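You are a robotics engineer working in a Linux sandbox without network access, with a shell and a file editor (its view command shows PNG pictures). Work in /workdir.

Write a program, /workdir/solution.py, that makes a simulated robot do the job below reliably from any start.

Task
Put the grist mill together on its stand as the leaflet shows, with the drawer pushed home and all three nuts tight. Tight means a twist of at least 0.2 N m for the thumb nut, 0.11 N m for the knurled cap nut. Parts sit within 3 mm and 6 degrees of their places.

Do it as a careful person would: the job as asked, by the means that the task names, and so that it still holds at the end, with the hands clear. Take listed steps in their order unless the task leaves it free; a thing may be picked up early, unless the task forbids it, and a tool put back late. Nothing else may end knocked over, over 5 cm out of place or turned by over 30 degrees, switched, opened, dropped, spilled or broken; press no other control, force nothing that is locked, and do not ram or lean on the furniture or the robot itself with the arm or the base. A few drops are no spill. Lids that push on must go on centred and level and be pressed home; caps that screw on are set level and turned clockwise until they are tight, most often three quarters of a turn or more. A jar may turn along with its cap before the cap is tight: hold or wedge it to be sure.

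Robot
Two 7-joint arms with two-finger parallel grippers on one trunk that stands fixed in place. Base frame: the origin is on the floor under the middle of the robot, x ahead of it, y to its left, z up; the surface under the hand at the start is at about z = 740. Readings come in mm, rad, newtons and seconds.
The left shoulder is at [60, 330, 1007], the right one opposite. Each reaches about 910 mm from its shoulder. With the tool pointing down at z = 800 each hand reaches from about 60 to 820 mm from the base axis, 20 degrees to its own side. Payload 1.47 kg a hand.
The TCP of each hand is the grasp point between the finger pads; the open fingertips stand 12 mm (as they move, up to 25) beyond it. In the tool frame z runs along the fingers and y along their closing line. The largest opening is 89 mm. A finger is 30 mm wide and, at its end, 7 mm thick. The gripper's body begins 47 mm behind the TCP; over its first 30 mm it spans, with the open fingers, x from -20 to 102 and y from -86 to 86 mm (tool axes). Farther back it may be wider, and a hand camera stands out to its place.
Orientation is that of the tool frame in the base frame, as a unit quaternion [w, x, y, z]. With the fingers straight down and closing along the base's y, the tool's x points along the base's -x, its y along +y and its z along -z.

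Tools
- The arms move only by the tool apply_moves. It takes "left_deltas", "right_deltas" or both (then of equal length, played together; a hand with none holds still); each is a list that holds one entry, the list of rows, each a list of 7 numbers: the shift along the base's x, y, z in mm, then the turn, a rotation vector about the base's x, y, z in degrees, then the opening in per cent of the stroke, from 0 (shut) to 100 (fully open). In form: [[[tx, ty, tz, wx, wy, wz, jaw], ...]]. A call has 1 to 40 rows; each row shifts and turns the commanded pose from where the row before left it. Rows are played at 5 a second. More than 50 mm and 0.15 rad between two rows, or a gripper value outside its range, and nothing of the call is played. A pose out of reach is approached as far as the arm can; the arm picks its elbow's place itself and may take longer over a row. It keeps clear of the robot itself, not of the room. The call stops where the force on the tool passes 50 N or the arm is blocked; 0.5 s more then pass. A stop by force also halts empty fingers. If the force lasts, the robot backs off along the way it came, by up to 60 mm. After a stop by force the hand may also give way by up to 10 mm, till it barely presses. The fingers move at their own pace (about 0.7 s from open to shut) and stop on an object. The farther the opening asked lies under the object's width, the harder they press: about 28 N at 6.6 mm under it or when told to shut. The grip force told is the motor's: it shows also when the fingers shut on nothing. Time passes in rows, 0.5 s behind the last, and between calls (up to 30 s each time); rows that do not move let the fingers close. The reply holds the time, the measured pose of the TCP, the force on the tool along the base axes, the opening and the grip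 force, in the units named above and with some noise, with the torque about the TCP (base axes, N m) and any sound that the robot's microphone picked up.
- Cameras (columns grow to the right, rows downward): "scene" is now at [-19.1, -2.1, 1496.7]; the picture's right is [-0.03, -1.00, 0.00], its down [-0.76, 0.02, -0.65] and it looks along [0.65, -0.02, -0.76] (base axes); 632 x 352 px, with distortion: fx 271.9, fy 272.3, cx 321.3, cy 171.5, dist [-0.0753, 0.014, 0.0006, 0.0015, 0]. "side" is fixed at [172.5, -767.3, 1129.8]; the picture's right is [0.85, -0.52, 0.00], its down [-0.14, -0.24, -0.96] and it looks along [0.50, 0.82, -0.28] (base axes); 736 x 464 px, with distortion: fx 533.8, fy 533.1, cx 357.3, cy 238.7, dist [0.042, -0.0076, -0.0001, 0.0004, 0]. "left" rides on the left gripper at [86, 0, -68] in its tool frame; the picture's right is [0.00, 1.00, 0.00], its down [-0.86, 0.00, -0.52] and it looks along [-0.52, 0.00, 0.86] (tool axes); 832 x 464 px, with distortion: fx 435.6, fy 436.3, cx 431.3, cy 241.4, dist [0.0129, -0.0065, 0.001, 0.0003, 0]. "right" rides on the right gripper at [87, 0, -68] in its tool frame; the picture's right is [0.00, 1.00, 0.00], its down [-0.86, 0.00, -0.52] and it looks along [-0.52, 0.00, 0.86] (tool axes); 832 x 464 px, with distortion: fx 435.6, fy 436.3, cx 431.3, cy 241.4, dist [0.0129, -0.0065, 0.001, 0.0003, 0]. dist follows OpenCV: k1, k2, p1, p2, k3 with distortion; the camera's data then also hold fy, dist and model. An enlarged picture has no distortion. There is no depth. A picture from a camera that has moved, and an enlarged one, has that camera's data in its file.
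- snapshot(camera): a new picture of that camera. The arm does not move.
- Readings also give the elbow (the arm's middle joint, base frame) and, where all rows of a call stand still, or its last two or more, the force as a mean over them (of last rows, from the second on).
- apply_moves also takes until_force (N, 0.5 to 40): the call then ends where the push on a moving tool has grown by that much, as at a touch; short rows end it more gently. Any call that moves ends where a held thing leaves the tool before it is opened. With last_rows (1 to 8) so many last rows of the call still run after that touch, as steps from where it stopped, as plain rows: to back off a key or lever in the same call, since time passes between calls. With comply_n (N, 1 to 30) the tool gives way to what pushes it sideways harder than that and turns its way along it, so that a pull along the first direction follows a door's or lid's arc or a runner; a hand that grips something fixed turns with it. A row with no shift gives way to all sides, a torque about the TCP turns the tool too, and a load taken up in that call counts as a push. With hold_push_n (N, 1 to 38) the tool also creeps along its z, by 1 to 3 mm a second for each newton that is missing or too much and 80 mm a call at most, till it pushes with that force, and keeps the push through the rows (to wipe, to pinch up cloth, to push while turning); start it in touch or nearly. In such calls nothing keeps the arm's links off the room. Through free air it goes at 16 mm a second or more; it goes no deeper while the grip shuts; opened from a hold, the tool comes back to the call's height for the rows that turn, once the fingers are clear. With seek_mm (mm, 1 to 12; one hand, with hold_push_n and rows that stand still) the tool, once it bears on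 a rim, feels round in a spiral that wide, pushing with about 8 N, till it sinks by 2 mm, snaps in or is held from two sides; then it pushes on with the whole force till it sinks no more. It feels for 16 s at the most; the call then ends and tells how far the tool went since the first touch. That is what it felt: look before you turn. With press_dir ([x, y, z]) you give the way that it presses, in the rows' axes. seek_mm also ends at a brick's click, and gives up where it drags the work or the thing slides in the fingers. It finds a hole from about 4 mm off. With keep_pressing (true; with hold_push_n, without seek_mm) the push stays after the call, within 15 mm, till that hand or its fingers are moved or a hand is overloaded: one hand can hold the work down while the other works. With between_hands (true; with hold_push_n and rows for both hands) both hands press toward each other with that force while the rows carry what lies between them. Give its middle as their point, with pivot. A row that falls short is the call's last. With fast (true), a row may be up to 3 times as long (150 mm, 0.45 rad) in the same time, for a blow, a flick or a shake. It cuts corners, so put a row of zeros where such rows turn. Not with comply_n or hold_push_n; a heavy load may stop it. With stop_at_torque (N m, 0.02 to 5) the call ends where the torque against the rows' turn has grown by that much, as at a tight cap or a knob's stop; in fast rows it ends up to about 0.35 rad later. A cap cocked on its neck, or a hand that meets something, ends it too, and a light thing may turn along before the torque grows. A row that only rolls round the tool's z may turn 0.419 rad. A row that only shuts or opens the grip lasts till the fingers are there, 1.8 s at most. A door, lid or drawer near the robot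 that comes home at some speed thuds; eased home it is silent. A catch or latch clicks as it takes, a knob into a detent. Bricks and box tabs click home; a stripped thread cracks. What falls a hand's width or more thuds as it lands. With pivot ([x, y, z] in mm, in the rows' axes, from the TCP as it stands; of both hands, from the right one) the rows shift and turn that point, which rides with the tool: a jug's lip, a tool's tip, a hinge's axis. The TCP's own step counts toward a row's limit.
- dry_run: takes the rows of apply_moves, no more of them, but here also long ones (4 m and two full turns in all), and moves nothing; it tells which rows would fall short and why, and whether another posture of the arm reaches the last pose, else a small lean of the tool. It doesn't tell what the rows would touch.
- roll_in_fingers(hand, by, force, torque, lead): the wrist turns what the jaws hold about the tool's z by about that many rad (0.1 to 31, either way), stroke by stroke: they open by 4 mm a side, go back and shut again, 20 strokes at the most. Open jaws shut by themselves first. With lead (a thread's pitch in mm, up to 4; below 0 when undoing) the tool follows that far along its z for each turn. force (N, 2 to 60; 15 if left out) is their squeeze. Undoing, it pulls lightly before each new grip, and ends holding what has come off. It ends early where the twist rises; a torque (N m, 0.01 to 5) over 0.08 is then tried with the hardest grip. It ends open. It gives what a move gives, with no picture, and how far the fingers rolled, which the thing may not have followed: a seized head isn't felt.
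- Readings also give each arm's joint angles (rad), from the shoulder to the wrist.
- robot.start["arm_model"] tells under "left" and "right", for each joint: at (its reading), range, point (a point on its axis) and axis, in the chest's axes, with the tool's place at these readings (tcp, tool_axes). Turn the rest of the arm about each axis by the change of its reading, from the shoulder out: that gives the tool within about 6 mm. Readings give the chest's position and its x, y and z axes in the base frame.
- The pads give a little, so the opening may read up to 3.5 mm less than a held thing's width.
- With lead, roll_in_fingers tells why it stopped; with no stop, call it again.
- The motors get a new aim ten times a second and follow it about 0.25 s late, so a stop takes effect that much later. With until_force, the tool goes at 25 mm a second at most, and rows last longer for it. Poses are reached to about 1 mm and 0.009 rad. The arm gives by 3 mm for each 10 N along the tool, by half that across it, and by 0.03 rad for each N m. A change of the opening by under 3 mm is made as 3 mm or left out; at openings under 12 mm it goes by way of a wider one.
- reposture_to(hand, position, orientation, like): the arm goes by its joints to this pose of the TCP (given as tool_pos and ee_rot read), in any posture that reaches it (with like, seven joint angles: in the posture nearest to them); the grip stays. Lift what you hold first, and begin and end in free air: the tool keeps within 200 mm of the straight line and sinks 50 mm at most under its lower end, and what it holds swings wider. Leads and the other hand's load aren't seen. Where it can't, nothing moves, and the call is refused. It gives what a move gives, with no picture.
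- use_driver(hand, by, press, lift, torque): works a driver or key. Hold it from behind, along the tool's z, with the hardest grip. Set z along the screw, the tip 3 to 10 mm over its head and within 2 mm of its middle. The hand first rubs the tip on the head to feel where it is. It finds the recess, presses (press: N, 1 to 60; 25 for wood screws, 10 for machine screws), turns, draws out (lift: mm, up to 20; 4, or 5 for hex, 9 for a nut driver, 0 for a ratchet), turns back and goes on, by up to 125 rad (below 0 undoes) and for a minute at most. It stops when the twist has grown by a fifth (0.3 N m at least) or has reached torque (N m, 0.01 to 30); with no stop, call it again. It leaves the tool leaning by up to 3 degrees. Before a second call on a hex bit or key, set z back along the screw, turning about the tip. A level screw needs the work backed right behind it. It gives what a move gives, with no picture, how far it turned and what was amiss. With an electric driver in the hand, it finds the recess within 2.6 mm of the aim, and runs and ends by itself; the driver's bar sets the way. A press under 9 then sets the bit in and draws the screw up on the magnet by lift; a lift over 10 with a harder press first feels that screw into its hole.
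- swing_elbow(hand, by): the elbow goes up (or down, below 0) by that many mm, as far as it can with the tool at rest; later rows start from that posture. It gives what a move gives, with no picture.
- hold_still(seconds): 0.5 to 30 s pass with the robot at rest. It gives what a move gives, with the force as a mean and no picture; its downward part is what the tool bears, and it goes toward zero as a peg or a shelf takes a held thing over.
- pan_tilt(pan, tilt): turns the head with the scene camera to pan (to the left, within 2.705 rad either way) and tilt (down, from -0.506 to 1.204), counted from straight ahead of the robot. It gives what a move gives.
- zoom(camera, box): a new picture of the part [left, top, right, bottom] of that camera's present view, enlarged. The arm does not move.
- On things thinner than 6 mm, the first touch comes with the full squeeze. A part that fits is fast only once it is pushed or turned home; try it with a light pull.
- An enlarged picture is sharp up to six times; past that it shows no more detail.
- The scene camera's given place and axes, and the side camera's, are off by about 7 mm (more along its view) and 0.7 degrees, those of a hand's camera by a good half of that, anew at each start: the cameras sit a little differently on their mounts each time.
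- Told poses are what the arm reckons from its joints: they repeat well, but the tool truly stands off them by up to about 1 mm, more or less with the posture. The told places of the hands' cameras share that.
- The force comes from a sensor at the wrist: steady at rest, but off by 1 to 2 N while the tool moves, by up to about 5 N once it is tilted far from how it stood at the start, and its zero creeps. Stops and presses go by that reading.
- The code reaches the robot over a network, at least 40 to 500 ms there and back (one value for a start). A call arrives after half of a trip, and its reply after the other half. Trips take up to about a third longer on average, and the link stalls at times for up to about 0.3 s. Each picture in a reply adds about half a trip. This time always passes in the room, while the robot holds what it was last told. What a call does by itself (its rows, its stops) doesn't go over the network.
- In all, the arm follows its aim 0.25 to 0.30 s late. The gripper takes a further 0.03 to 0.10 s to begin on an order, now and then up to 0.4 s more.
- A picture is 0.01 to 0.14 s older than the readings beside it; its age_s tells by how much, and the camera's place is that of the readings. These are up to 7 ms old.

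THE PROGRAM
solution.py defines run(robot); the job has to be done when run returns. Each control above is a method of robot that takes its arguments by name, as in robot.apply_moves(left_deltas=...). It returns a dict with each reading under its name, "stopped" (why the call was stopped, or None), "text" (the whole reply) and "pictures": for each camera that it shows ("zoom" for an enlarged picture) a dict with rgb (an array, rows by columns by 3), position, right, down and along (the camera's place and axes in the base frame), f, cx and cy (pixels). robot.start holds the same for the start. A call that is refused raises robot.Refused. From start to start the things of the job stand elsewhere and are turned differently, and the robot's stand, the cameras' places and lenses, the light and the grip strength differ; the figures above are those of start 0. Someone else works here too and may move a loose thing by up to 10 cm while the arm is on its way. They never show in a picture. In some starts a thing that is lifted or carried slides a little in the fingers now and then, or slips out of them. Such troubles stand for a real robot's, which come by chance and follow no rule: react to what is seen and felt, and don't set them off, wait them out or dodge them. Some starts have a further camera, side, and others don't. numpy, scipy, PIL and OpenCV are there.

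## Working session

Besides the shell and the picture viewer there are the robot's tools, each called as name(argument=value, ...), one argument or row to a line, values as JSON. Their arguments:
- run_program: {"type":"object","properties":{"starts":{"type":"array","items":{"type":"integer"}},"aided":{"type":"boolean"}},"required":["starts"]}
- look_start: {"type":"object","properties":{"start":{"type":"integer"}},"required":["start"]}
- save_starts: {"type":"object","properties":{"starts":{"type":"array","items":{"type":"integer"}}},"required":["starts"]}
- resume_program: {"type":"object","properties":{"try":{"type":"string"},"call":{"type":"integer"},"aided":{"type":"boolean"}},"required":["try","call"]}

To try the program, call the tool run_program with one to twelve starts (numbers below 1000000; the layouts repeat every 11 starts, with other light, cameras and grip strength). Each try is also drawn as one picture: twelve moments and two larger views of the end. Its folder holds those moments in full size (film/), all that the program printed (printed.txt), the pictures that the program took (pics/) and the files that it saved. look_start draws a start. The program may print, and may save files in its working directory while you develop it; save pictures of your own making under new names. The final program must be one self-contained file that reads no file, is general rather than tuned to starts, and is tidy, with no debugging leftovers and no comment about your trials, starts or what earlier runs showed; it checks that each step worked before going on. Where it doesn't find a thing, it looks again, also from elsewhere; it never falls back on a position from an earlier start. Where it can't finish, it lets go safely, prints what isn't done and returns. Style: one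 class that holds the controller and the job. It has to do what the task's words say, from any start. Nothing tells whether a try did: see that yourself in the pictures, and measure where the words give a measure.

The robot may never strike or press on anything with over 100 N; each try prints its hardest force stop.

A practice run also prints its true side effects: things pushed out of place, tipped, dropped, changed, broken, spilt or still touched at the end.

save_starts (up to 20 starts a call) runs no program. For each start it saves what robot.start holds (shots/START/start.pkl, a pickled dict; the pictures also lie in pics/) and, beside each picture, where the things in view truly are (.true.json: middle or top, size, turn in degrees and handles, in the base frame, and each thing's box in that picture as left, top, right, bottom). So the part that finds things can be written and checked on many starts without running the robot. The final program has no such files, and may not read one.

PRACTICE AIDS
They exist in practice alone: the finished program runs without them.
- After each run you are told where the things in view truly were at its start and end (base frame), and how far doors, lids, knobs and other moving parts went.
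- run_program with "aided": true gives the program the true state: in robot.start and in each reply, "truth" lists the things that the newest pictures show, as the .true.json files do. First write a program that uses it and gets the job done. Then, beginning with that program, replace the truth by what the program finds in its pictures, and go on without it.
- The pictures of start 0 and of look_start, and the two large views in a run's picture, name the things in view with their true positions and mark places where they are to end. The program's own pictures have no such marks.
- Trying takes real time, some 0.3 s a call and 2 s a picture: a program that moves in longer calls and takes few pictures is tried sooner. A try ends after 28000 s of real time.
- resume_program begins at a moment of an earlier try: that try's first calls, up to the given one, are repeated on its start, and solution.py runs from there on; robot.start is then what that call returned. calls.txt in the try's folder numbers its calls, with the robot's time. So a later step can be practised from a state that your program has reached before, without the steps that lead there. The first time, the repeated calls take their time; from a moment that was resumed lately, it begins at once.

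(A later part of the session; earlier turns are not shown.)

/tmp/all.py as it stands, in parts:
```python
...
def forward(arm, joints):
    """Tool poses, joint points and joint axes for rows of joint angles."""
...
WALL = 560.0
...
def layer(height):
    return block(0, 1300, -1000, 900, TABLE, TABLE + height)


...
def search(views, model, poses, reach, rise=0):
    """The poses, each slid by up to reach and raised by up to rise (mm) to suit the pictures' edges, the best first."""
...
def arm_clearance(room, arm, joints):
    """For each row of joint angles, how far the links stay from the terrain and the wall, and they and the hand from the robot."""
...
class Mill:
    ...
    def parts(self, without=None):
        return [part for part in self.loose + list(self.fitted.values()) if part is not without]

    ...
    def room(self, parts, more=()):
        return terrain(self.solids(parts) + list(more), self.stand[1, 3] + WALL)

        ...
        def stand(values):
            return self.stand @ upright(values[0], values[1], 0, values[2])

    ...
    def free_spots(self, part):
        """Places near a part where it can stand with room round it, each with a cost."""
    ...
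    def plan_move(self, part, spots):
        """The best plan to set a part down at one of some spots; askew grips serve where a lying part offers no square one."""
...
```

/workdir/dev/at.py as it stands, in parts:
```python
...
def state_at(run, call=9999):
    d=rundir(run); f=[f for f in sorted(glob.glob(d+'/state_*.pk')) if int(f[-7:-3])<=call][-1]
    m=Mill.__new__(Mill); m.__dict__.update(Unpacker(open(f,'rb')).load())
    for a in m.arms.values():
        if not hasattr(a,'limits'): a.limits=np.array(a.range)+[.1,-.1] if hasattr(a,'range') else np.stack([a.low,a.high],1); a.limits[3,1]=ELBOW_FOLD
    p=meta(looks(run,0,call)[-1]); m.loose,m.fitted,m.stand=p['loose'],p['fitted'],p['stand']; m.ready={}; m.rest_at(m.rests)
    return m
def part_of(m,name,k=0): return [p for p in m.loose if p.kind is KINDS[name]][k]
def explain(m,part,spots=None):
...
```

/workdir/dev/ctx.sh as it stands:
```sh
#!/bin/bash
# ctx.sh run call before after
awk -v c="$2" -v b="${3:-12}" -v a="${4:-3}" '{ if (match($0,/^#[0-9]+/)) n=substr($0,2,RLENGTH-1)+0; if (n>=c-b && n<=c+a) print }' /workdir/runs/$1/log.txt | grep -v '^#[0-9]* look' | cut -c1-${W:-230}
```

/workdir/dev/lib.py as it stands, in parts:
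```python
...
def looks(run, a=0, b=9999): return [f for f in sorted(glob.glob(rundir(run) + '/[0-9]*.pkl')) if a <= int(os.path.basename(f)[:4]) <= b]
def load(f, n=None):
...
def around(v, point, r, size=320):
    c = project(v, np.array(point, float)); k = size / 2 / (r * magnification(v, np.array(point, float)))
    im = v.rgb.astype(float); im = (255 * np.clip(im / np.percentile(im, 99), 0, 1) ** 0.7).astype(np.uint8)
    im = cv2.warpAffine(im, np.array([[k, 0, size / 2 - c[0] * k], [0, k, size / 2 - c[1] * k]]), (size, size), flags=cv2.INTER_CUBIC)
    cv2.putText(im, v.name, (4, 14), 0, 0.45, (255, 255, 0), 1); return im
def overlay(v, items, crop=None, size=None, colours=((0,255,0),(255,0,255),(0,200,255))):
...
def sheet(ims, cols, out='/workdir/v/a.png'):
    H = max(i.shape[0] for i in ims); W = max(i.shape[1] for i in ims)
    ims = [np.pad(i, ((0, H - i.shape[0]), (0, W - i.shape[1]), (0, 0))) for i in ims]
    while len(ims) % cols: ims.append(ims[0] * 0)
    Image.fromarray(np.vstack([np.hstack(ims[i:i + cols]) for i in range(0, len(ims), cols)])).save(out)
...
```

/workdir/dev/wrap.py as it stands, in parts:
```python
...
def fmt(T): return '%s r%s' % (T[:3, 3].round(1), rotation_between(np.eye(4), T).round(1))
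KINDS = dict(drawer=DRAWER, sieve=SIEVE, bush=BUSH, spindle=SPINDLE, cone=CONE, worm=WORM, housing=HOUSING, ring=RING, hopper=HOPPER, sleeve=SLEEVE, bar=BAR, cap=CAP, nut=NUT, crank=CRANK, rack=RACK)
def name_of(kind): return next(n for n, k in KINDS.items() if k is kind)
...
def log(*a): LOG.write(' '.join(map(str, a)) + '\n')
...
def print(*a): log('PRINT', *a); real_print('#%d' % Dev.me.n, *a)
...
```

```bash
cd /workdir; W=200 dev/ctx.sh 024_start60 554 16 3; grep -n "PRINT\|== examine\|== fetched" runs/024_start60/log.txt | tail -42 | cut -c1-220
```

```text
#538 t1265 apply r[  0.   0. -50.   0.   0.   0.] until_f=6 -> [ 650.  -423.4  770.2] w36.0 F[0.3, -0.2, 0.5] j7 1.90 
#539 t1267 apply r[0. 0. 0. 0. 0. 0.]  -> [ 649.9 -423.3  770.1] w21.6 F[-0.1, -0.6, 0.3] j7 1.91 
    fit cap 0.83 d [ 0.1 -0.  -0. ] r[-0.  0.  0.]
#542 t1271 apply r[ 0.  0. 60.  0.  0.  0.] until_f=12 -> [ 650.2 -423.4  830.3] w21.6 F[0.0, -0.4, 0.1] j7 1.89 
== fetched cap right lean -10 cost 0.8 width 22.0
#543 t1274 repos r  -> [ 674.    20.1 1030.7] w21.6 F[-0.1, -0.6, 0.1] j7 0.55 [ 0.55  0.94  0.02  0.48 -0.1   1.57]
#544 t1276 repos r  -> [673.9  19.8 981. ] w21.6 F[0.2, -0.3, 0.2] j7 0.57 [ 0.54  0.8   0.02  0.89 -0.11  1.31]
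    fit cap 0.74 d [-0.1  0.   0. ] r[-0.1 -0.1  0. ]
    fit cap 0.84 d [-1.3  0.1 -2.2] r[-0.  -0.7  0. ]
    fit stand 0.82 d [-0.1 -0.  -0. ] r[-0.   0.   0.1]
#547 t1279 apply r[ 1.7 -0.1 -5.3  0.1  0.4  0. ]  -> [676.2  18.9 975.2] w21.6 F[0.4, -0.4, 0.6] j7 0.57 
#548 t1280 apply r[  0.    0.  -14.6   0.    0.    0. ] until_f=7 -> [676.4  19.6 964.2] w21.6 F[-0.1, -0.8, 4.9] j7 0.57 
#549 t1282 apply r[0. 0. 0. 0. 0. 0.]  -> [676.3  19.5 964.2] w28.0 F[0.3, -0.6, 0.4] j7 0.57 
#550 t1283 apply r[ 0.  0. 12.  0.  0.  0.] until_f=8 -> [675.6  19.1 972.2] w28.0 F[0.1, -0.4, 0.1] j7 0.57 
#551 t1284 apply r[0. 0. 0. 0. 0. 0.]  -> [675.4  19.8 972.9] w36.0 F[0.0, -0.6, 0.3] j7 0.57 
#552 t1286 apply r[ 0.  0. 18.  0.  0.  0.] until_f=8 -> [675.9  18.9 990.3] w36.0 F[0.1, -0.4, 0.3] j7 0.56 
    fit cap 0.27 d [-0.1 -0.4 -0. ] r[-0.  0. -0.]
PRINT fit the cap nut: the part isn't seen in its seat
#555 t1288 apply l[0. 0. 0. 0. 0. 0.]  -> [ 299.9  360.  1099.6] w36.4 F[0.6, -0.5, 0.4] j7 -0.18 
#556 t1290 apply r[0. 0. 0. 0. 0. 0.]  -> [676.   18.9 990.4] w44.0 F[0.5, -0.6, 0.4] j7 0.56 
#557 t1291 apply r[ -1.7   0.1 -10.1  -0.1  -0.4  -0. ] until_f=15 -> [673.8  19.2 979.9] w44.0 F[0.0, -0.2, 0.6] j7 0.57 
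150:== fetched sieve left lean 0 cost 0.4 width 56.0
178:== fetched bush left lean 0 cost 0.4 width 21.9
207:== fetched spindle right lean -10 cost 0.8 width 12.0
240:== fetched cone left lean -48 cost 4.4 width 37.6
274:== fetched worm left lean -48 cost 4.8 width 27.8
305:== fetched housing left lean -55 cost 6.9 width 66.6
344:== fetched ring left lean -55 cost 5.1 width 56.9
373:== fetched hopper left lean -37 cost 4.6 width 4.0
401:== fetched sleeve right lean -20 cost 2.1 width 16.0
428:== fetched sleeve right lean -10 cost 1.2 width 16.0
455:== fetched bar right lean -20 cost 2.1 width 28.0
483:== fetched nut left lean -10 cost 0.9 width 26.6
526:== fetched nut right lean -10 cost 0.8 width 26.6
570:== fetched bush left lean -10 cost 1.2 width 21.9
598:== fetched crank left lean 0 cost 0.4 width 14.0
626:== fetched cap right lean -10 cost 0.8 width 22.0
641:PRINT fit the cap nut: the part isn't seen in its seat
674:== examine (array([ 758., -205.,  748.]),) 13s cpu; stand [677.6  19.4 798. ] r[-0.  0. -0.]; missing ['cap']; 
683:== examine (array([677.63,  19.36, 925.  ]),) 14s cpu; stand [677.6  19.4 798. ] r[-0.  0. -0.]; missing []; cap [678.8  19.2 920.6] r[ -0.6 -21.9   4.3] 0.00
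700:PRINT fit the cap nut: the part is caught
732:== examine (array([ 758., -205.,  748.]),) 14s cpu; stand [677.6  19.4 798. ] r[-0.  0. -0.]; missing ['cap']; 
741:== examine (array([677.63,  19.36, 925.  ]),) 14s cpu; stand [677.6  19.4 798. ] r[-0.  0. -0.]; missing ['cap']; 
750:== examine (array([ 773., -253.,  748.]),) 14s cpu; stand [677.6  19.4 798. ] r[-0.  0. -0.]; missing ['cap']; 
758:== examine (array([749., -34., 740.]),) 13s cpu; stand [677.6  19.4 798. ] r[-0.  0. -0.]; missing []; cap [724.3 -18.5 784.2] r[  7.2 103.3   5.7] 0.00
760:PRINT fit the cap nut: there is no way to carry the part
792:== examine (array([ 758., -205.,  748.]),) 14s cpu; stand [677.6  19.4 798. ] r[-0.  0. -0.]; missing ['cap']; 
801:== examine (array([677.63,  19.36, 925.  ]),) 14s cpu; stand [677.6  19.4 798. ] r[-0.  0. -0.]; missing ['cap']; 
810:== examine (array([ 773., -253.,  748.]),) 14s cpu; stand [677.6  19.4 798. ] r[-0.  0. -0.]; missing ['cap']; 
818:== examine (array([750.5, -32.5, 740. ]),) 13s cpu; stand [677.6  19.4 798. ] r[-0.  0. -0.]; missing []; cap [724.4 -19.1 784.9] r[-22.7 102.  -17.6] 0.00
820:PRINT fit the cap nut: there is no way to carry the part
852:== examine (array([ 758., -205.,  748.]),) 15s cpu; stand [677.6  19.4 798. ] r[-0.  0. -0.]; missing ['cap']; 
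861:== examine (array([677.63,  19.36, 925.  ]),) 14s cpu; stand [677.6  19.4 798. ] r[-0.  0. -0.]; missing ['cap']; 
870:== examine (array([ 773., -253.,  748.]),) 13s cpu; stand [677.6  19.4 798. ] r[-0.  0. -0.]; missing ['cap']; 
878:== examine (array([749., -34., 740.]),) 15s cpu; stand [677.6  19.4 798. ] r[-0.  0. -0.]; missing []; cap [725.8 -13.8 791.5] r[-11.  103.3  -8.6] 0.00
880:PRINT fit the cap nut: there is no way to carry the part
912:== examine (array([ 758., -205.,  748.]),) 15s cpu; stand [677.6  19.4 798. ] r[-0.  0. -0.]; missing ['cap']; 
921:== examine (array([677.63,  19.36, 925.  ]),) 14s cpu; stand [677.6  19.4 798. ] r[-0.  0. -0.]; missing []; cap [683.1  16.3 916.9] r[  71.7  -21.3 -161.8] 0.00
934:== fetched cap left lean -48 cost 9.7 width 22.0
953:== examine (array([ 579.05, -115.71,  740.  ]),) 13s cpu; stand [677.6  19.4 798. ] r[-0.  0. -0.]; missing ['cap']; 
954:PRINT fit the cap nut: the part isn't found
955:PRINT fit the cap nut: giving up
959:PRINT Not done: fit the cap nut, turn the crank to its place.
```

```bash
cd /workdir; export OMP_NUM_THREADS=1 OPENBLAS_NUM_THREADS=1; grep -B1 "leant on" runs/024_*/log.txt | grep -v "^--" | cut -c1-210 | sed 's/runs.024_start//'; cat > /tmp/t8.py <<'E'
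import sys; sys.path.insert(0,'/workdir/dev')
from at import *
m=state_at('024_start54',562); arm=m.arms['left']; room=m.room(m.parts(),[layer(30)]); print(room.wall)
for q in ([0.09,-0.87,-0.14,2.55,0.14,1.04,-.13], m.rests['left']):
    T,P,A=forward(arm,np.array(q)); print(np.round(q,2),'elbow',P[0,3].round(0),'axis',A[0,3],'wrist',P[0,5].round(0),'sh',P[0,1],'clear',arm_clearance(room,arm,np.array([q])))
print(arm.points, arm.axes, arm.limits)
E
python3 /tmp/t8.py
```

```text
54/log.txt-#564 t1530 repos l  -> [ 388.3  313.6 1082.4] w60.0 F[-0.1, -0.1, 0.3] j7 -0.13 [ 0.09 -0.87 -0.14  2.55  0.14  1.04]stopped (left hand): the arm was blocked; the commanded pose is now 
54/log.txt:     TEXT ['the left forearm leant on something, up to 33 N']
54/log.txt-#606 t1589 repos l  -> [ 398.8  332.  1074.1] w60.0 F[-0.1, -0.3, 0.5] j7 -0.23 [ 0.16 -0.85 -0.16  2.57 -0.08  0.99]stopped (left hand): the arm was blocked; the commanded pose is now 
54/log.txt:     TEXT ['the left forearm leant on something, up to 42 N']
54/log.txt-#607 t1590 apply l[0. 0. 0. 0. 0. 0.]  -> [ 399.   331.5 1074.1] w68.0 F[-0.2, -0.2, 0.2] j7 -0.23 
54/log.txt:     TEXT ['the left forearm leant on something, up to 10 N']
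54/log.txt-#608 t1592 apply l[ 0.  0. 20.  0.  0.  0.] until_f=15 -> [ 399.2  332.  1093.7] w68.0 F[-0.4, 0.1, 0.4] j7 -0.23 
54/log.txt:     TEXT ['the left forearm leant on something, up to 18 N']
54/log.txt-#609 t1594 apply r[0. 0. 0. 0. 0. 0.]  -> [ 300.3 -359.9 1099.8] w88.8 F[0.1, -0.1, 0.8] j7 -0.17 
54/log.txt:     TEXT ['the left forearm leant on something, up to 9 N']
54/log.txt-#610 t1595 apply l[0. 0. 0. 0. 0. 0.]  -> [ 399.3  331.9 1094. ] w88.8 F[-0.2, -0.1, 0.4] j7 -0.23 
54/log.txt:     TEXT ['the left forearm leant on something, up to 7 N']
54/log.txt-#611 t1598 repos l  -> [ 212.2  326.2 1618.6] w88.8 F[-0.6, 1.1, 0.2] j7 -0.18 [-0.19 -0.94  0.04  1.46  0.04  1.11]
54/log.txt:     TEXT ['the left forearm leant on something, up to 8 N']
54/log.txt-#650 t1656 repos l  -> [ 409.4  304.  1060.6] w60.0 F[0.4, -0.2, 0.6] j7 0.03 [ 0.2  -0.75 -0.16  2.52  0.03  0.99]stopped (left hand): the arm was blocked; the commanded pose is now th
54/log.txt:     TEXT ['the left forearm leant on something, up to 55 N']
54/log.txt-#694 t1722 repos l  -> [ 461.7  283.5 1059.9] w60.0 F[0.2, -0.4, 0.6] j7 0.39 [ 0.23 -0.69 -0.09  2.61 -0.18  0.62]stopped (left hand): the arm was blocked; the commanded pose is now th
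54/log.txt:     TEXT ['the left forearm leant on something, up to 57 N', 'hardest press of base, trunk or arm so far: 36 N']
54/log.txt-#737 t1786 repos l  -> [ 385.4  314.  1109.1] w60.0 F[0.4, -0.3, 0.5] j7 0.14 [ 0.15 -0.9  -0.16  2.5   0.07  1.08]stopped (left hand): the arm was blocked; the commanded pose is now th
54/log.txt:     TEXT ['the left forearm leant on something, up to 38 N', 'hardest press of base, trunk or arm so far: 36 N']
54/log.txt-#738 t1787 apply l[0. 0. 0. 0. 0. 0.]  -> [ 385.4  314.2 1109.3] w68.0 F[0.1, -0.2, 0.0] j7 0.14 
54/log.txt:     TEXT ['the left forearm leant on something, up to 14 N', 'hardest press of base, trunk or arm so far: 36 N']
54/log.txt-#739 t1788 apply l[ 0.  0. 20.  0.  0.  0.] until_f=15 -> [ 385.2  313.9 1130. ] w68.0 F[0.5, -0.1, 0.2] j7 0.14 
54/log.txt:     TEXT ['the left forearm leant on something, up to 15 N', 'hardest press of base, trunk or arm so far: 36 N']
54/log.txt-#742 t1794 repos l  -> [ 441.4   80.2 1358. ] w88.8 F[0.6, -0.5, 0.7] j7 -0.02 [ 0.19 -0.53  0.14  1.85  0.63  0.97]
54/log.txt:     TEXT ['the left forearm leant on something, up to 21 N', 'hardest press of base, trunk or arm so far: 36 N']
54/log.txt-#781 t1851 repos l  -> [ 406.3  274.1 1074.8] w60.0 F[0.1, -0.4, 0.6] j7 0.35 [ 0.23 -0.72 -0.12  2.46  0.07  1.06]stopped (left hand): the arm was blocked; the commanded pose is now th
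54/log.txt:     TEXT ['the left forearm leant on something, up to 38 N', 'hardest press of base, trunk or arm so far: 36 N']
479.46497684761346
[ 0.09 -0.87 -0.14  2.55  0.14  1.04 -0.13] elbow [-129.  354. 1235.] axis [-0.    0.99 -0.11] wrist [ 220.  359. 1273.] sh [  60.07  329.99 1006.8 ] clear [15.3]
[-0.18 -1.12 -0.    2.55  0.06  1.37 -0.18] elbow [-177.  287. 1181.] axis [-0.18  0.98 -0.  ] wrist [ 145.  346. 1306.] sh [  60.07  329.99 1006.8 ] clear [37.07]
[[  60.07  329.99 1006.8 ]
 [  60.07  329.99 1006.8 ]
 [ -12.82  390.9  1284.  ]
 [  27.87  362.39 1300.9 ]
 [ 312.43  159.64 1335.7 ]
 [ 312.43  159.64 1335.7 ]
 [ 374.12  115.13 1238.7 ]] [[ 0.    0.   -1.  ]
 [ 0.64  0.77  0.  ]
 [ 0.25 -0.21 -0.95]
 [ 0.58  0.81 -0.03]
 [-0.8   0.58  0.12]
 [ 0.58  0.81 -0.  ]
 [ 0.    0.    1.  ]] [[-2.95  2.95]
 [-1.92  1.96]
 [-2.95  2.95]
 [ 0.05  2.7 ]
 [-2.95  2.95]
 [-1.56  3.01]
 [-2.95  2.95]]
```

```bash
cd /workdir; export OMP_NUM_THREADS=1 OPENBLAS_NUM_THREADS=1; cat > /tmp/t8.py <<'E'
import sys; sys.path.insert(0,'/workdir/dev')
from at import *
m=state_at('024_start54',562); arm=m.arms['left']; room=m.room(m.parts(),[layer(30)]); print(room.wall)
def show(q,tag=''):
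    T,P,A=forward(arm,np.array(q)); print(tag,np.round(q,2),'elbow',P[0,3].round(0),'axis',A[0,3],'wrist',P[0,5].round(0),'clear',arm_clearance(room,arm,np.array([q])))
L=open('/workdir/runs/024_start54/log.txt').read().split('\n')
for l in L:
    if 'blocked' in l and 'repos' in l:
        j=re.search(r'j7 (\S+) \[(.*?)\]',l); show(np.r_[list(map(float,j[2].split())),float(j[1])])
# tightest unblocked postures in all runs
rows=[]
for d in sorted(glob.glob('/workdir/runs/024_*')):
    run=d.split('/')[-1]
    try: mm=state_at(run,100)
    except Exception: continue
    for l in open(d+'/log.txt'):
        if ' repos l' in l and 'blocked' not in l:
            j=re.search(r'j7 (\S+) \[(.*?)\]',l); q=np.r_[list(map(float,j[2].split())),float(j[1])]
            T,P,A=forward(mm.arms['left'],q); rows.append((mm.stand[1,3]+WALL-P[0,3,1],P[0,3].round(0),A[0,3].round(2),P[0,5].round(0),run,l[:5]))
for r in sorted(rows,key=lambda r:r[0])[:14]: print('%.0f'%r[0],*r[1:])
E
python3 /tmp/t8.py; ls runs/024_start54/film | tail -5
```

```text
479.46497684761346
 [ 0.09 -0.87 -0.14  2.55  0.14  1.04 -0.13] elbow [-129.  354. 1235.] axis [-0.    0.99 -0.11] wrist [ 220.  359. 1273.] clear [15.3]
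 [ 0.16 -0.85 -0.16  2.57 -0.08  0.99 -0.23] elbow [-122.  368. 1239.] axis [ 0.05  0.99 -0.12] wrist [ 228.  352. 1262.] clear [2.]
 [ 0.2  -0.75 -0.16  2.52  0.03  0.99  0.03] elbow [ -97.  370. 1256.] axis [ 0.08  0.99 -0.11] wrist [ 253.  342. 1262.] clear [-0.42]
 [ 0.23 -0.69 -0.09  2.61 -0.18  0.62  0.39] elbow [ -81.  368. 1266.] axis [ 0.16  0.99 -0.06] wrist [ 262.  310. 1221.] clear [2.29]
 [ 0.15 -0.9  -0.16  2.5   0.07  1.08  0.14] elbow [-134.  368. 1229.] axis [ 0.05  0.99 -0.12] wrist [ 211.  359. 1294.] clear [2.14]
 [ 0.23 -0.72 -0.12  2.46  0.07  1.06  0.35] elbow [ -88.  371. 1261.] axis [ 0.14  0.99 -0.08] wrist [ 259.  324. 1279.] clear [-1.11]
118 [ -50.  361. 1281.] [ 0.06  0.99 -0.09] [ 215.  364. 1511.] 024_start54 #743 
120 [ -59.  360. 1278.] [ 0.08  0.99 -0.07] [ 225.  351. 1484.] 024_start54 #612 
120 [ -42.  359. 1285.] [ 0.09  0.99 -0.07] [ 250.  347. 1479.] 024_start54 #656 
132 [ -20.  347. 1293.] [0.77 0.62 0.18] [ 205.   87. 1223.] 024_start54 #51 t
132 [ -20.  347. 1293.] [0.77 0.62 0.18] [ 205.   87. 1223.] 024_start54 #569 
132 [ -20.  348. 1293.] [0.77 0.62 0.18] [ 205.   88. 1220.] 024_start59 #51 t
133 [ -21.  346. 1293.] [0.77 0.62 0.18] [ 205.   86. 1223.] 024_start54 #613 
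133 [ -21.  346. 1293.] [0.77 0.62 0.18] [ 205.   86. 1223.] 024_start54 #744 
134 [ -40.  396. 1280.] [ 0.54  0.84 -0.01] [ 252.  208. 1228.] 024_start62 #894 
134 [ -18.  345. 1294.] [0.77 0.62 0.18] [ 207.   84. 1223.] 024_start54 #700 
135 [ -21.  344. 1293.] [0.76 0.62 0.19] [ 207.   87. 1222.] 024_start54 #657 
137 [ -43.  342. 1286.] [0.31 0.95 0.07] [ 252.  236. 1444.] 024_start54 #742 
139 [ 276.  391. 1202.] [ 0.22  0.84 -0.5 ] [ 530.  221. 1028.] 024_start62 #516 
144 [ 253.  386. 1226.] [ 0.27  0.85 -0.46] [ 529.  222. 1084.] 024_start62 #515 
07_727s.png
08_975s.png
09_1228s.png
10_1569s.png
11_1857s.png
```

View /workdir/runs/024_start54/film.png

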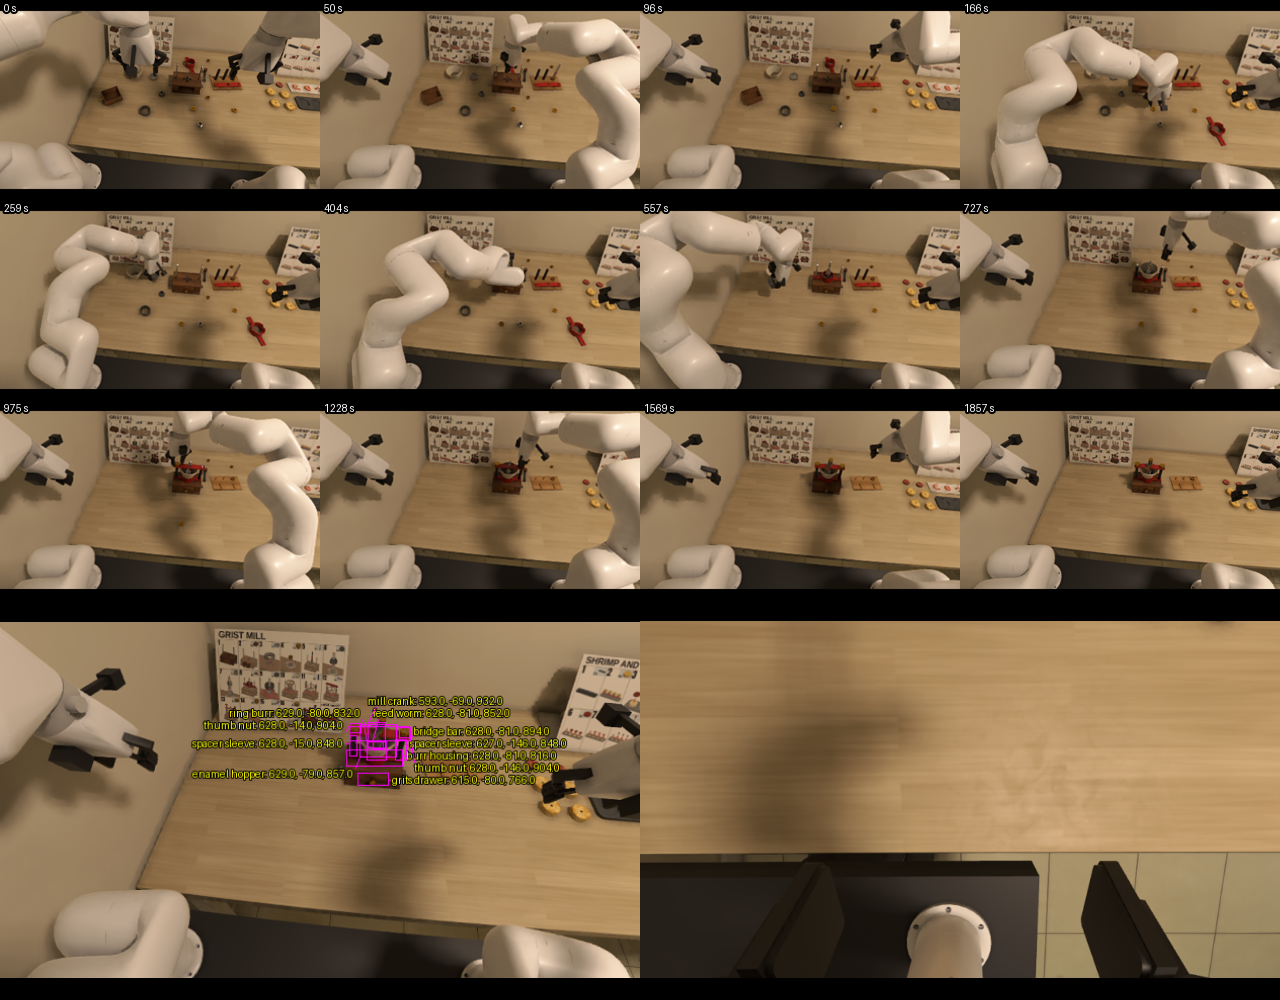

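```bash
cd /workdir; export OMP_NUM_THREADS=1 OPENBLAS_NUM_THREADS=1; cat > /tmp/t9.py <<'E'
import sys; sys.path.insert(0,'/workdir/dev')
from at import *
ims=[]
L=[int(f[-8:-4]) for f in looks('024_start60',540,625)]; print(L)
for n in [546,554]+L[-5:]:
    v=load('024_start60',n); ims.append(around(v,[678,19.5,935],45,300))
v=load('024_start60',554); ims.append(overlay(v,[(k and KINDS[k],p) for k,p,s in v.pic['fits']],crop=300))
L=[int(f[-8:-4]) for f in looks('024_start60',625,700)]; print(L)
for n in L[-12:-9]: ims.append(around(load('024_start60',n),[678,19.5,935],55,300))
sheet(ims,4)
E
python3 /tmp/t9.py;  W=200 dev/ctx.sh 024_start60 612 18 12 | grep -v "repos"; grep -n "PRINT\|== examine\|== fetched" runs/024_start56/log.txt | tail -22 | cut -c1-220
```

```text
[541, 546, 554, 562, 565, 568, 571, 576, 579, 582, 585, 588, 591, 594, 597, 601, 604, 607, 611, 615, 621]
[629, 632, 635, 638, 643, 646, 649, 652, 655, 658, 661, 664, 668, 671, 674, 678, 681, 684, 687, 690, 693, 700]
    pin cap score 0.68 ev 12.4 [ 765.7 -186.5  742.8] r[ 25.9 171.3  -2.5]
== examine (array([ 758., -205.,  748.]),) 13s cpu; stand [677.6  19.4 798. ] r[-0.  0. -0.]; missing ['cap']; 
    pin cap score 0.47 ev 17.0 [676.6  19.2 929.8] r[-11.3 175.2   2.7]
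== examine (array([677.63,  19.36, 925.  ]),) 14s cpu; stand [677.6  19.4 798. ] r[-0.  0. -0.]; missing []; cap [678.8  19.2 920.6] r[ -0.6 -21.9   4.3] 0.00
== survey (0,) 29s cpu; stand [677.6  19.4 798. ] r[-0.  0. -0.]; missing []; cap [678.8  19.2 920.6] r[ -0.6 -21.9   4.3] 0.00
#608 t1398 apply l[0. 0. 0. 0. 0. 0.]  -> [ 683.5  116.3 1181.4] w36.0 F[1.3, -0.1, 0.6] j7 0.31 
    fit cap 0.56 d [-0.1 -0.1 -0. ] r[-0.   0.   0.6]
#612 t1406 apply l[0. 0. 0. 0. 0. 0.]  -> [ 673.3   19.5 1010.8] w36.0 F[0.7, -0.6, -0.1] j7 -2.58 
    fit cap 0.60 d [ 0.6  0.2 -0. ] r[ 0.  -0.   3.7]
#616 t1410 apply l[-1.2  0.1  9.8  0.   0.  -0.3]  -> [ 668.5   19.8 1020.6] w36.0 F[0.5, -0.9, -0.5] j7 -2.51 
#617 t1412 apply l[  0.   0. -50.   0.   0.   0.] until_f=6 -> [668.4  19.9 971.5] w36.0 F[0.9, -0.7, 0.1] j7 -2.50 
#618 t1414 apply l[  2.5  -0.1 -19.8   0.    0.    0. ] until_f=6 -> [670.8  20.  951.1] w36.0 F[0.6, -0.6, -0.1] j7 -2.50 
#619 t1415 apply l[0. 0. 0. 0. 0. 0.]  -> [670.8  19.9 951.3] w5.6 F[0.8, -0.8, 0.1] j7 -2.50 
    fit cap 0.00 d [0. 0. 0.] r[0. 0. 0.]
#622 t1420 apply l[ 0.  0. 60.  0.  0.  0.] until_f=12 -> [671.2  19.5 976.9] w5.6 F[-0.5, -1.3, -5.6] j7 -2.50 stopped in row 2 (left hand): TOUCH
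PRINT fit the cap nut: the part is caught
#623 t1421 apply l[0. 0. 0. 0. 0. 0.]  -> [671.1  19.6 976.8] w14.0 F[0.7, -0.5, -0.2] j7 -2.50 
#624 t1424 apply l[-1.3  0.  34.2 -0.  -0.   0.3] until_f=15 -> [ 669.6   19.8 1010.3] w14.0 F[0.5, -0.5, -0.2] j7 -2.49 
372:== fetched spindle right lean 0 cost 0.0 width 12.0
404:== fetched cone left lean -48 cost 4.4 width 37.6
437:== fetched worm left lean -55 cost 5.0 width 27.8
489:== fetched housing left lean -55 cost 6.1 width 66.6
521:== fetched ring left lean -55 cost 5.0 width 56.9
548:== fetched hopper left lean -37 cost 4.6 width 4.0
576:== fetched sleeve right lean -10 cost 2.3 width 16.0
602:== fetched sleeve right lean 0 cost 0.4 width 16.0
605:PRINT fit the right sleeve: the part slipped out of the fingers
640:== examine (array([ 693.5, -223. ,  740. ]),) 19s cpu; stand [628.  -30.2 798. ] r[ 0.   0.  -0.1]; missing []; sleeve [ 683.6 -229.4  740. ] r[0.  0.  2.6] 0.00
652:== fetched sleeve right lean 0 cost 0.4 width 16.0
677:== fetched bar right lean 0 cost 0.4 width 28.0
704:== fetched nut left lean 0 cost 0.0 width 26.6
746:== fetched nut right lean 0 cost 0.0 width 26.6
777:PRINT fit the upper bush: there is no way to carry the part
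805:PRINT fit the upper bush: there is no way to carry the part
833:PRINT fit the upper bush: there is no way to carry the part
861:PRINT fit the upper bush: there is no way to carry the part
889:PRINT fit the upper bush: there is no way to carry the part
917:PRINT fit the upper bush: there is no way to carry the part
918:PRINT fit the upper bush: giving up
922:PRINT Not done: fit the upper bush, fit the crank, fit the cap nut, turn the crank to its place.
```

View /workdir/v/a.png

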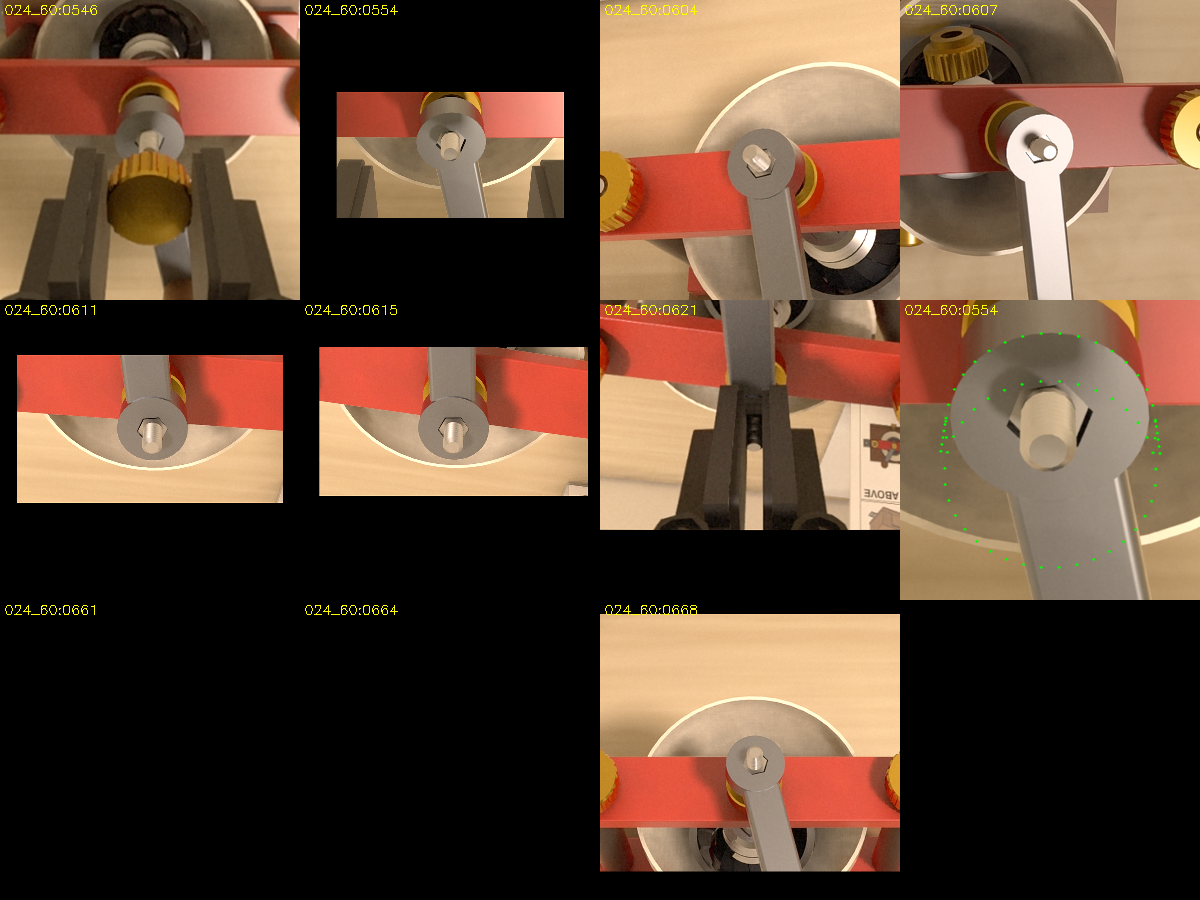

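```bash
cd /workdir; export OMP_NUM_THREADS=1 OPENBLAS_NUM_THREADS=1; grep -n "== survey\|== fetched\|PRINT\|== examine" runs/024_start56/log.txt | head -16 | cut -c1-420; cat > /tmp/t10.py <<'E'
import sys; sys.path.insert(0,'/workdir/dev')
from at import *
m=state_at('024_start56',733); print([(name_of(p.kind),fmt(p.pose)) for p in m.loose]); part=part_of(m,'bush'); explain(m,part)
m=state_at('024_start56',90); 
for k in (0,1):
    part=part_of(m,'bush',k); print(fmt(part.pose), m.plan_move(part,list(m.free_spots(part))).cost)
E
python3 /tmp/t10.py; W=230 dev/ctx.sh 024_start61 597 32 3 | grep -v "fit \|TEXT"
```

```text
66:== survey (0,) 164s cpu; stand [628.  -30.2 798. ] r[ 0.   0.  -0.1]; missing []; drawer [577.  408.2 740. ] r[ -0.   -0.  101.4] 0.58, sieve [506.5 -72.8 740. ] r[-0.  -0.   1.8] 0.61, bush [ 800.7 -286.2  740. ] r[  0.   -0.  -11.1] 0.71, bush [ 902.7 -202.9  740. ] r[  0.   -0.  -12.7] 0.69, spindle [ 676.3 -393.6  748. ] r[  0.  -0. -10.] 0.72, cone [ 518.1 -249.5  740. ] r[ 0.  -0.  12.1] 0.63, worm [ 453.5 -
79:== fetched sieve left lean 0 cost 1.5 width 56.0
101:== fetched nut right lean -10 cost 7.6 width 26.6
125:== fetched drawer left lean 0 cost 1.5 width 3.0
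158:== fetched sieve left lean 0 cost 0.4 width 56.0
186:== fetched bush right lean 10 cost 3.3 width 21.9
192:PRINT fit the lower bush: the part slipped out of the fingers
228:== examine (array([701. , -26.5, 740. ]),) 13s cpu; stand [628.  -30.2 798. ] r[ 0.   0.  -0.1]; missing []; bush [694.5 -26.7 756. ] r[   2.5 -179.9   -0. ] 0.00
229:== survey (0,) 16s cpu; stand [628.  -30.2 798. ] r[ 0.   0.  -0.1]; missing []; bush [ 902.7 -202.9  740. ] r[  0.   -0.  -12.7] 0.69, spindle [ 676.3 -393.6  748. ] r[  0.  -0. -10.] 0.72, cone [ 518.1 -249.5  740. ] r[ 0.  -0.  12.1] 0.63, worm [ 453.5 -264.9  740. ] r[0.  0.  5.7] 0.65, housing [658.2 114.4 740. ] r[ 0.  -0.  20.3] 0.74, ring [542.2 239.4 740. ] r[ 0.   0.  -0.3] 0.65, hopper [719.4 413.  740
241:PRINT fit the lower bush: the part slipped out of the fingers
276:== examine (array([ 894.5, -187. ,  740. ]),) 14s cpu; stand [628.  -30.2 798. ] r[ 0.   0.  -0.1]; missing []; bush [ 897.9 -196.4  750.8] r[-94.9  48.3  94.9] 0.00
277:== survey (0,) 17s cpu; stand [628.  -30.2 798. ] r[ 0.   0.  -0.1]; missing []; spindle [ 676.3 -393.6  748. ] r[  0.  -0. -10.] 0.72, cone [ 518.1 -249.5  740. ] r[ 0.  -0.  12.1] 0.63, worm [ 453.5 -264.9  740. ] r[0.  0.  5.7] 0.65, housing [658.2 114.4 740. ] r[ 0.  -0.  20.3] 0.74, ring [542.2 239.4 740. ] r[ 0.   0.  -0.3] 0.65, hopper [719.4 413.  740. ] r[-0.   0.   0.8] 0.64, sleeve [ 697.5 -285.7  748.
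289:== fetched bush right lean -55 cost 34.5 width 32.0
305:== examine (array([ 524.55, -334.12,  740.  ]),) 10s cpu; stand [628.  -30.2 798. ] r[ 0.   0.  -0.1]; missing []; bush [ 521.7 -332.   750.8] r[-32.3  85.7  32.3] 0.00
317:== fetched bush right lean 10 cost 15.3 width 21.9
333:== examine (array([ 521.25, -336.24,  740.  ]),) 11s cpu; stand [628.  -30.2 798. ] r[ 0.   0.  -0.1]; missing []; bush [ 518.8 -345.2  740. ] r[0.  0.  0.1] 0.00
[('crank', '[336.79 208.08 740.  ] rot[-0.    0.   49.22]'), ('cap', '[ 702.66 -201.83  740.  ] rot[ 0.    0.   11.62]'), ('bush', '[694.46 -26.69 756.01] rot[   2.5  -179.95   -0.02]')]
bush [694.46 -26.69 756.01] rot[   2.5  -179.95   -0.02] grips 1 hover 72.99999996295219
 lean 0 n 0 best (pick,clear,place) []
 lean -10 n 0 best (pick,clear,place) []
 lean 10 n 0 best (pick,clear,place) []
 lean -20 n 0 best (pick,clear,place) []
 lean 20 n 0 best (pick,clear,place) []
 lean -30 n 0 best (pick,clear,place) []
 lean 30 n 0 best (pick,clear,place) []
 lean -37 n 0 best (pick,clear,place) []
 lean -42 n 0 best (pick,clear,place) []
 lean 35 n 0 best (pick,clear,place) []
 lean -48 n 0 best (pick,clear,place) []
 lean 39 n 0 best (pick,clear,place) []
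 lean -55 n 0 best (pick,clear,place) []
 lean 43 n 0 best (pick,clear,place) []
 lean -60 n 0 best (pick,clear,place) []
 lean -64 n 0 best (pick,clear,place) []
[ 800.71 -286.23  740.  ] rot[  0.    -0.   -11.12] 3.706659400618407
[ 902.69 -202.89  740.  ] rot[  0.    -0.   -12.72] 7.94689641603307
#566 t1462 apply r[-0.2  0.1 -7.   0.1  0.2  0.1]  -> [628.  -27.  974.2] w22.0 F[0.1, -1.0, 0.2] j7 2.11 
#567 t1464 apply r[  0.    0.  -15.4   0.    0.    0. ] until_f=7 -> [628.3 -26.9 962.3] w22.0 F[-0.8, -1.4, 5.3] j7 2.11 
#568 t1466 apply r[0. 0. 0. 0. 0. 0.]  -> [628.2 -26.8 962.3] w28.0 F[0.3, -0.7, -0.1] j7 2.11 
#569 t1468 apply r[ 0.  0. 12.  0.  0.  0.] until_f=8 -> [628.  -26.9 970.1] w28.0 F[0.3, -0.8, 0.1] j7 2.11 
#570 t1469 apply r[0. 0. 0. 0. 0. 0.]  -> [628.  -26.9 970.1] w36.0 F[0.4, -0.7, 0.2] j7 2.11 
#571 t1471 apply r[ 0.  0. 18.  0.  0.  0.] until_f=8 -> [627.8 -27.  988.5] w36.0 F[0.3, -1.0, -0.2] j7 2.10 
#574 t1476 repos r  -> [ 589.4  -30.7 1042.3] w36.0 F[1.4, -0.8, 0.7] j7 0.85 [ 0.56  0.12  0.04  1.85 -0.44  0.75]
#577 t1483 repos r  -> [ 299.7 -359.7 1100.3] w36.0 F[0.9, -0.9, 0.8] j7 -0.17 [-0.17 -1.12 -0.01  2.55  0.06  1.37]
#578 t1484 apply l[0. 0. 0. 0. 0. 0.]  -> [ 299.8  360.4 1100.2] w60.0 F[0.2, -0.5, 0.0] j7 -0.18 
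#579 t1490 repos l  -> [481.9   4.1 957. ] w60.0 F[0.3, -0.3, -0.4] j7 2.56 [ 0.84  0.09  0.14  2.43 -1.97  1.1 ]
#580 t1493 apply l[ 68.9   0.1 -12.2   0.    0.    0. ] until_f=6 -> [551.2   4.8 945.5] w60.0 F[0.3, -0.4, -0.4] j7 2.59 
#581 t1495 apply l[0. 0. 0. 0. 0. 0.]  -> [551.    4.9 945.5] w26.0 F[0.2, -0.3, -0.2] j7 2.59 
#582 t1496 apply r[0. 0. 0. 0. 0. 0.]  -> [ 300.2 -359.5 1100.3] w36.0 F[0.8, -1.0, 0.4] j7 -0.17 
#583 t1500 repos r  -> [628.1 -27.5 998.5] w36.0 F[0.2, -0.6, 0.4] j7 2.09 [ 0.56  0.76 -0.06  0.85 -0.09  1.6 ]
#584 t1503 apply r[ -0.   -3.1 -41.8   8.   -0.   -0. ] until_f=6 -> [628.2 -30.4 956.6] w36.0 F[0.6, -1.2, -0.5] j7 2.05 
#585 t1561 roll_ r by=14,force=15,torque=0.2,lead=1.0 -> [627.2 -30.1 955.8] w32.8 F[0.5, -0.9, -0.3] j7 0.39 
#586 t1562 apply r[ 0.8 -0.3  1.  -0.2 -0.8  0. ] until_f=6 -> [628.5 -30.3 956.3] w32.8 F[0.6, -0.7, -0.2] j7 0.40 
#587 t1612 roll_ r by=14,force=15,torque=0.2,lead=1.0 -> [627.3 -30.5 955.1] w32.8 F[0.9, -1.1, 0.2] j7 1.76 
#588 t1614 apply r[ 0.7  0.1  1.7  0.2  0.8 -0. ] until_f=6 -> [627.4 -30.9 956.8] w32.8 F[0.5, -0.9, -0.1] j7 1.75 
#589 t1673 roll_ r by=14,force=15,torque=0.2,lead=1.0 -> [626.1 -31.2 956.1] w33.2 F[0.6, -1.2, -0.3] j7 3.06 
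#590 t1675 apply r[ 1.9  0.8  0.7 -0.   0.5  0. ] until_f=6 -> [626.1 -31.1 956.1] w33.2 F[0.7, -1.1, -0.3] j7 3.06 
#591 t1692 roll_ r by=14,force=15,torque=0.2,lead=1.0 -> [626.1 -31.  956.2] w21.2 F[1.0, -0.6, -0.2] j7 3.06 the arm has no room for the strokes
#592 t1694 apply r[1.9 0.6 0.6 0.1 0.5 0. ] until_f=6 -> [626.1 -30.9 956.2] w21.2 F[0.6, -0.6, -0.5] j7 3.06 
#593 t1709 roll_ r by=14,force=15,torque=0.2,lead=1.0 -> [626.1 -30.9 956.4] w21.2 F[0.6, -0.9, -0.1] j7 3.06 the arm has no room for the strokes
#594 t1711 apply r[1.9 0.5 0.4 0.1 0.3 0. ] until_f=6 -> [626.1 -30.9 956.4] w21.2 F[0.6, -0.9, -0.1] j7 3.06 
#595 t1726 roll_ r by=14,force=15,torque=0.2,lead=1.0 -> [626.1 -30.9 956.5] w21.2 F[0.4, -0.9, -0.1] j7 3.06 the arm has no room for the strokes
#596 t1729 apply r[1.9 0.5 0.3 0.2 0.5 0. ] until_f=6 -> [626.1 -30.9 956.4] w21.2 F[0.6, -1.1, -0.5] j7 3.06 
#597 t1744 roll_ r by=14,force=15,torque=0.2,lead=1.0 -> [626.1 -30.9 956.6] w21.2 F[0.5, -1.1, -0.2] j7 3.06 the arm has no room for the strokes
#598 t1745 apply l[0. 0. 0. 0. 0. 0.]  -> [551.1   4.8 945.4] w34.0 F[0.5, -0.8, 0.1] j7 2.59 
#599 t1747 apply l[-68.9  -0.1  12.2  -0.   -0.   -0. ] until_f=15 -> [551.1   4.8 945.4] w34.0 F[0.4, -0.9, 0.0] j7 2.58 stopped in row 1 (left hand): the arm was blocked (arm near the other arm); the commanded pose is now the me
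#600 t1748 apply r[0. 0. 0. 0. 0. 0.]  -> [626.1 -30.9 956.6] w29.2 F[0.5, -1.3, -0.5] j7 3.06 
```

```bash
cd /workdir; ls; wc -l src/*.py; ls runs | tail -20
```

```text
dev
old
pics
runs
shots
solution.py
src
start0
v
  160 src/a_geo.py
  132 src/b_solids.py
  175 src/c_models.py
  171 src/d_vision.py
  201 src/e_plan.py
  193 src/f_find.py
  328 src/g_mill.py
  536 src/h_job.py
    4 src/z_run.py
 1900 total
023_start50
023_start51
023_start52
023_start53
023_start54
023_start55
023_start56
023_start57
024_start50
024_start51
024_start52
024_start53
024_start54
024_start56
024_start57
024_start58
024_start59
024_start60
024_start61
024_start62
```

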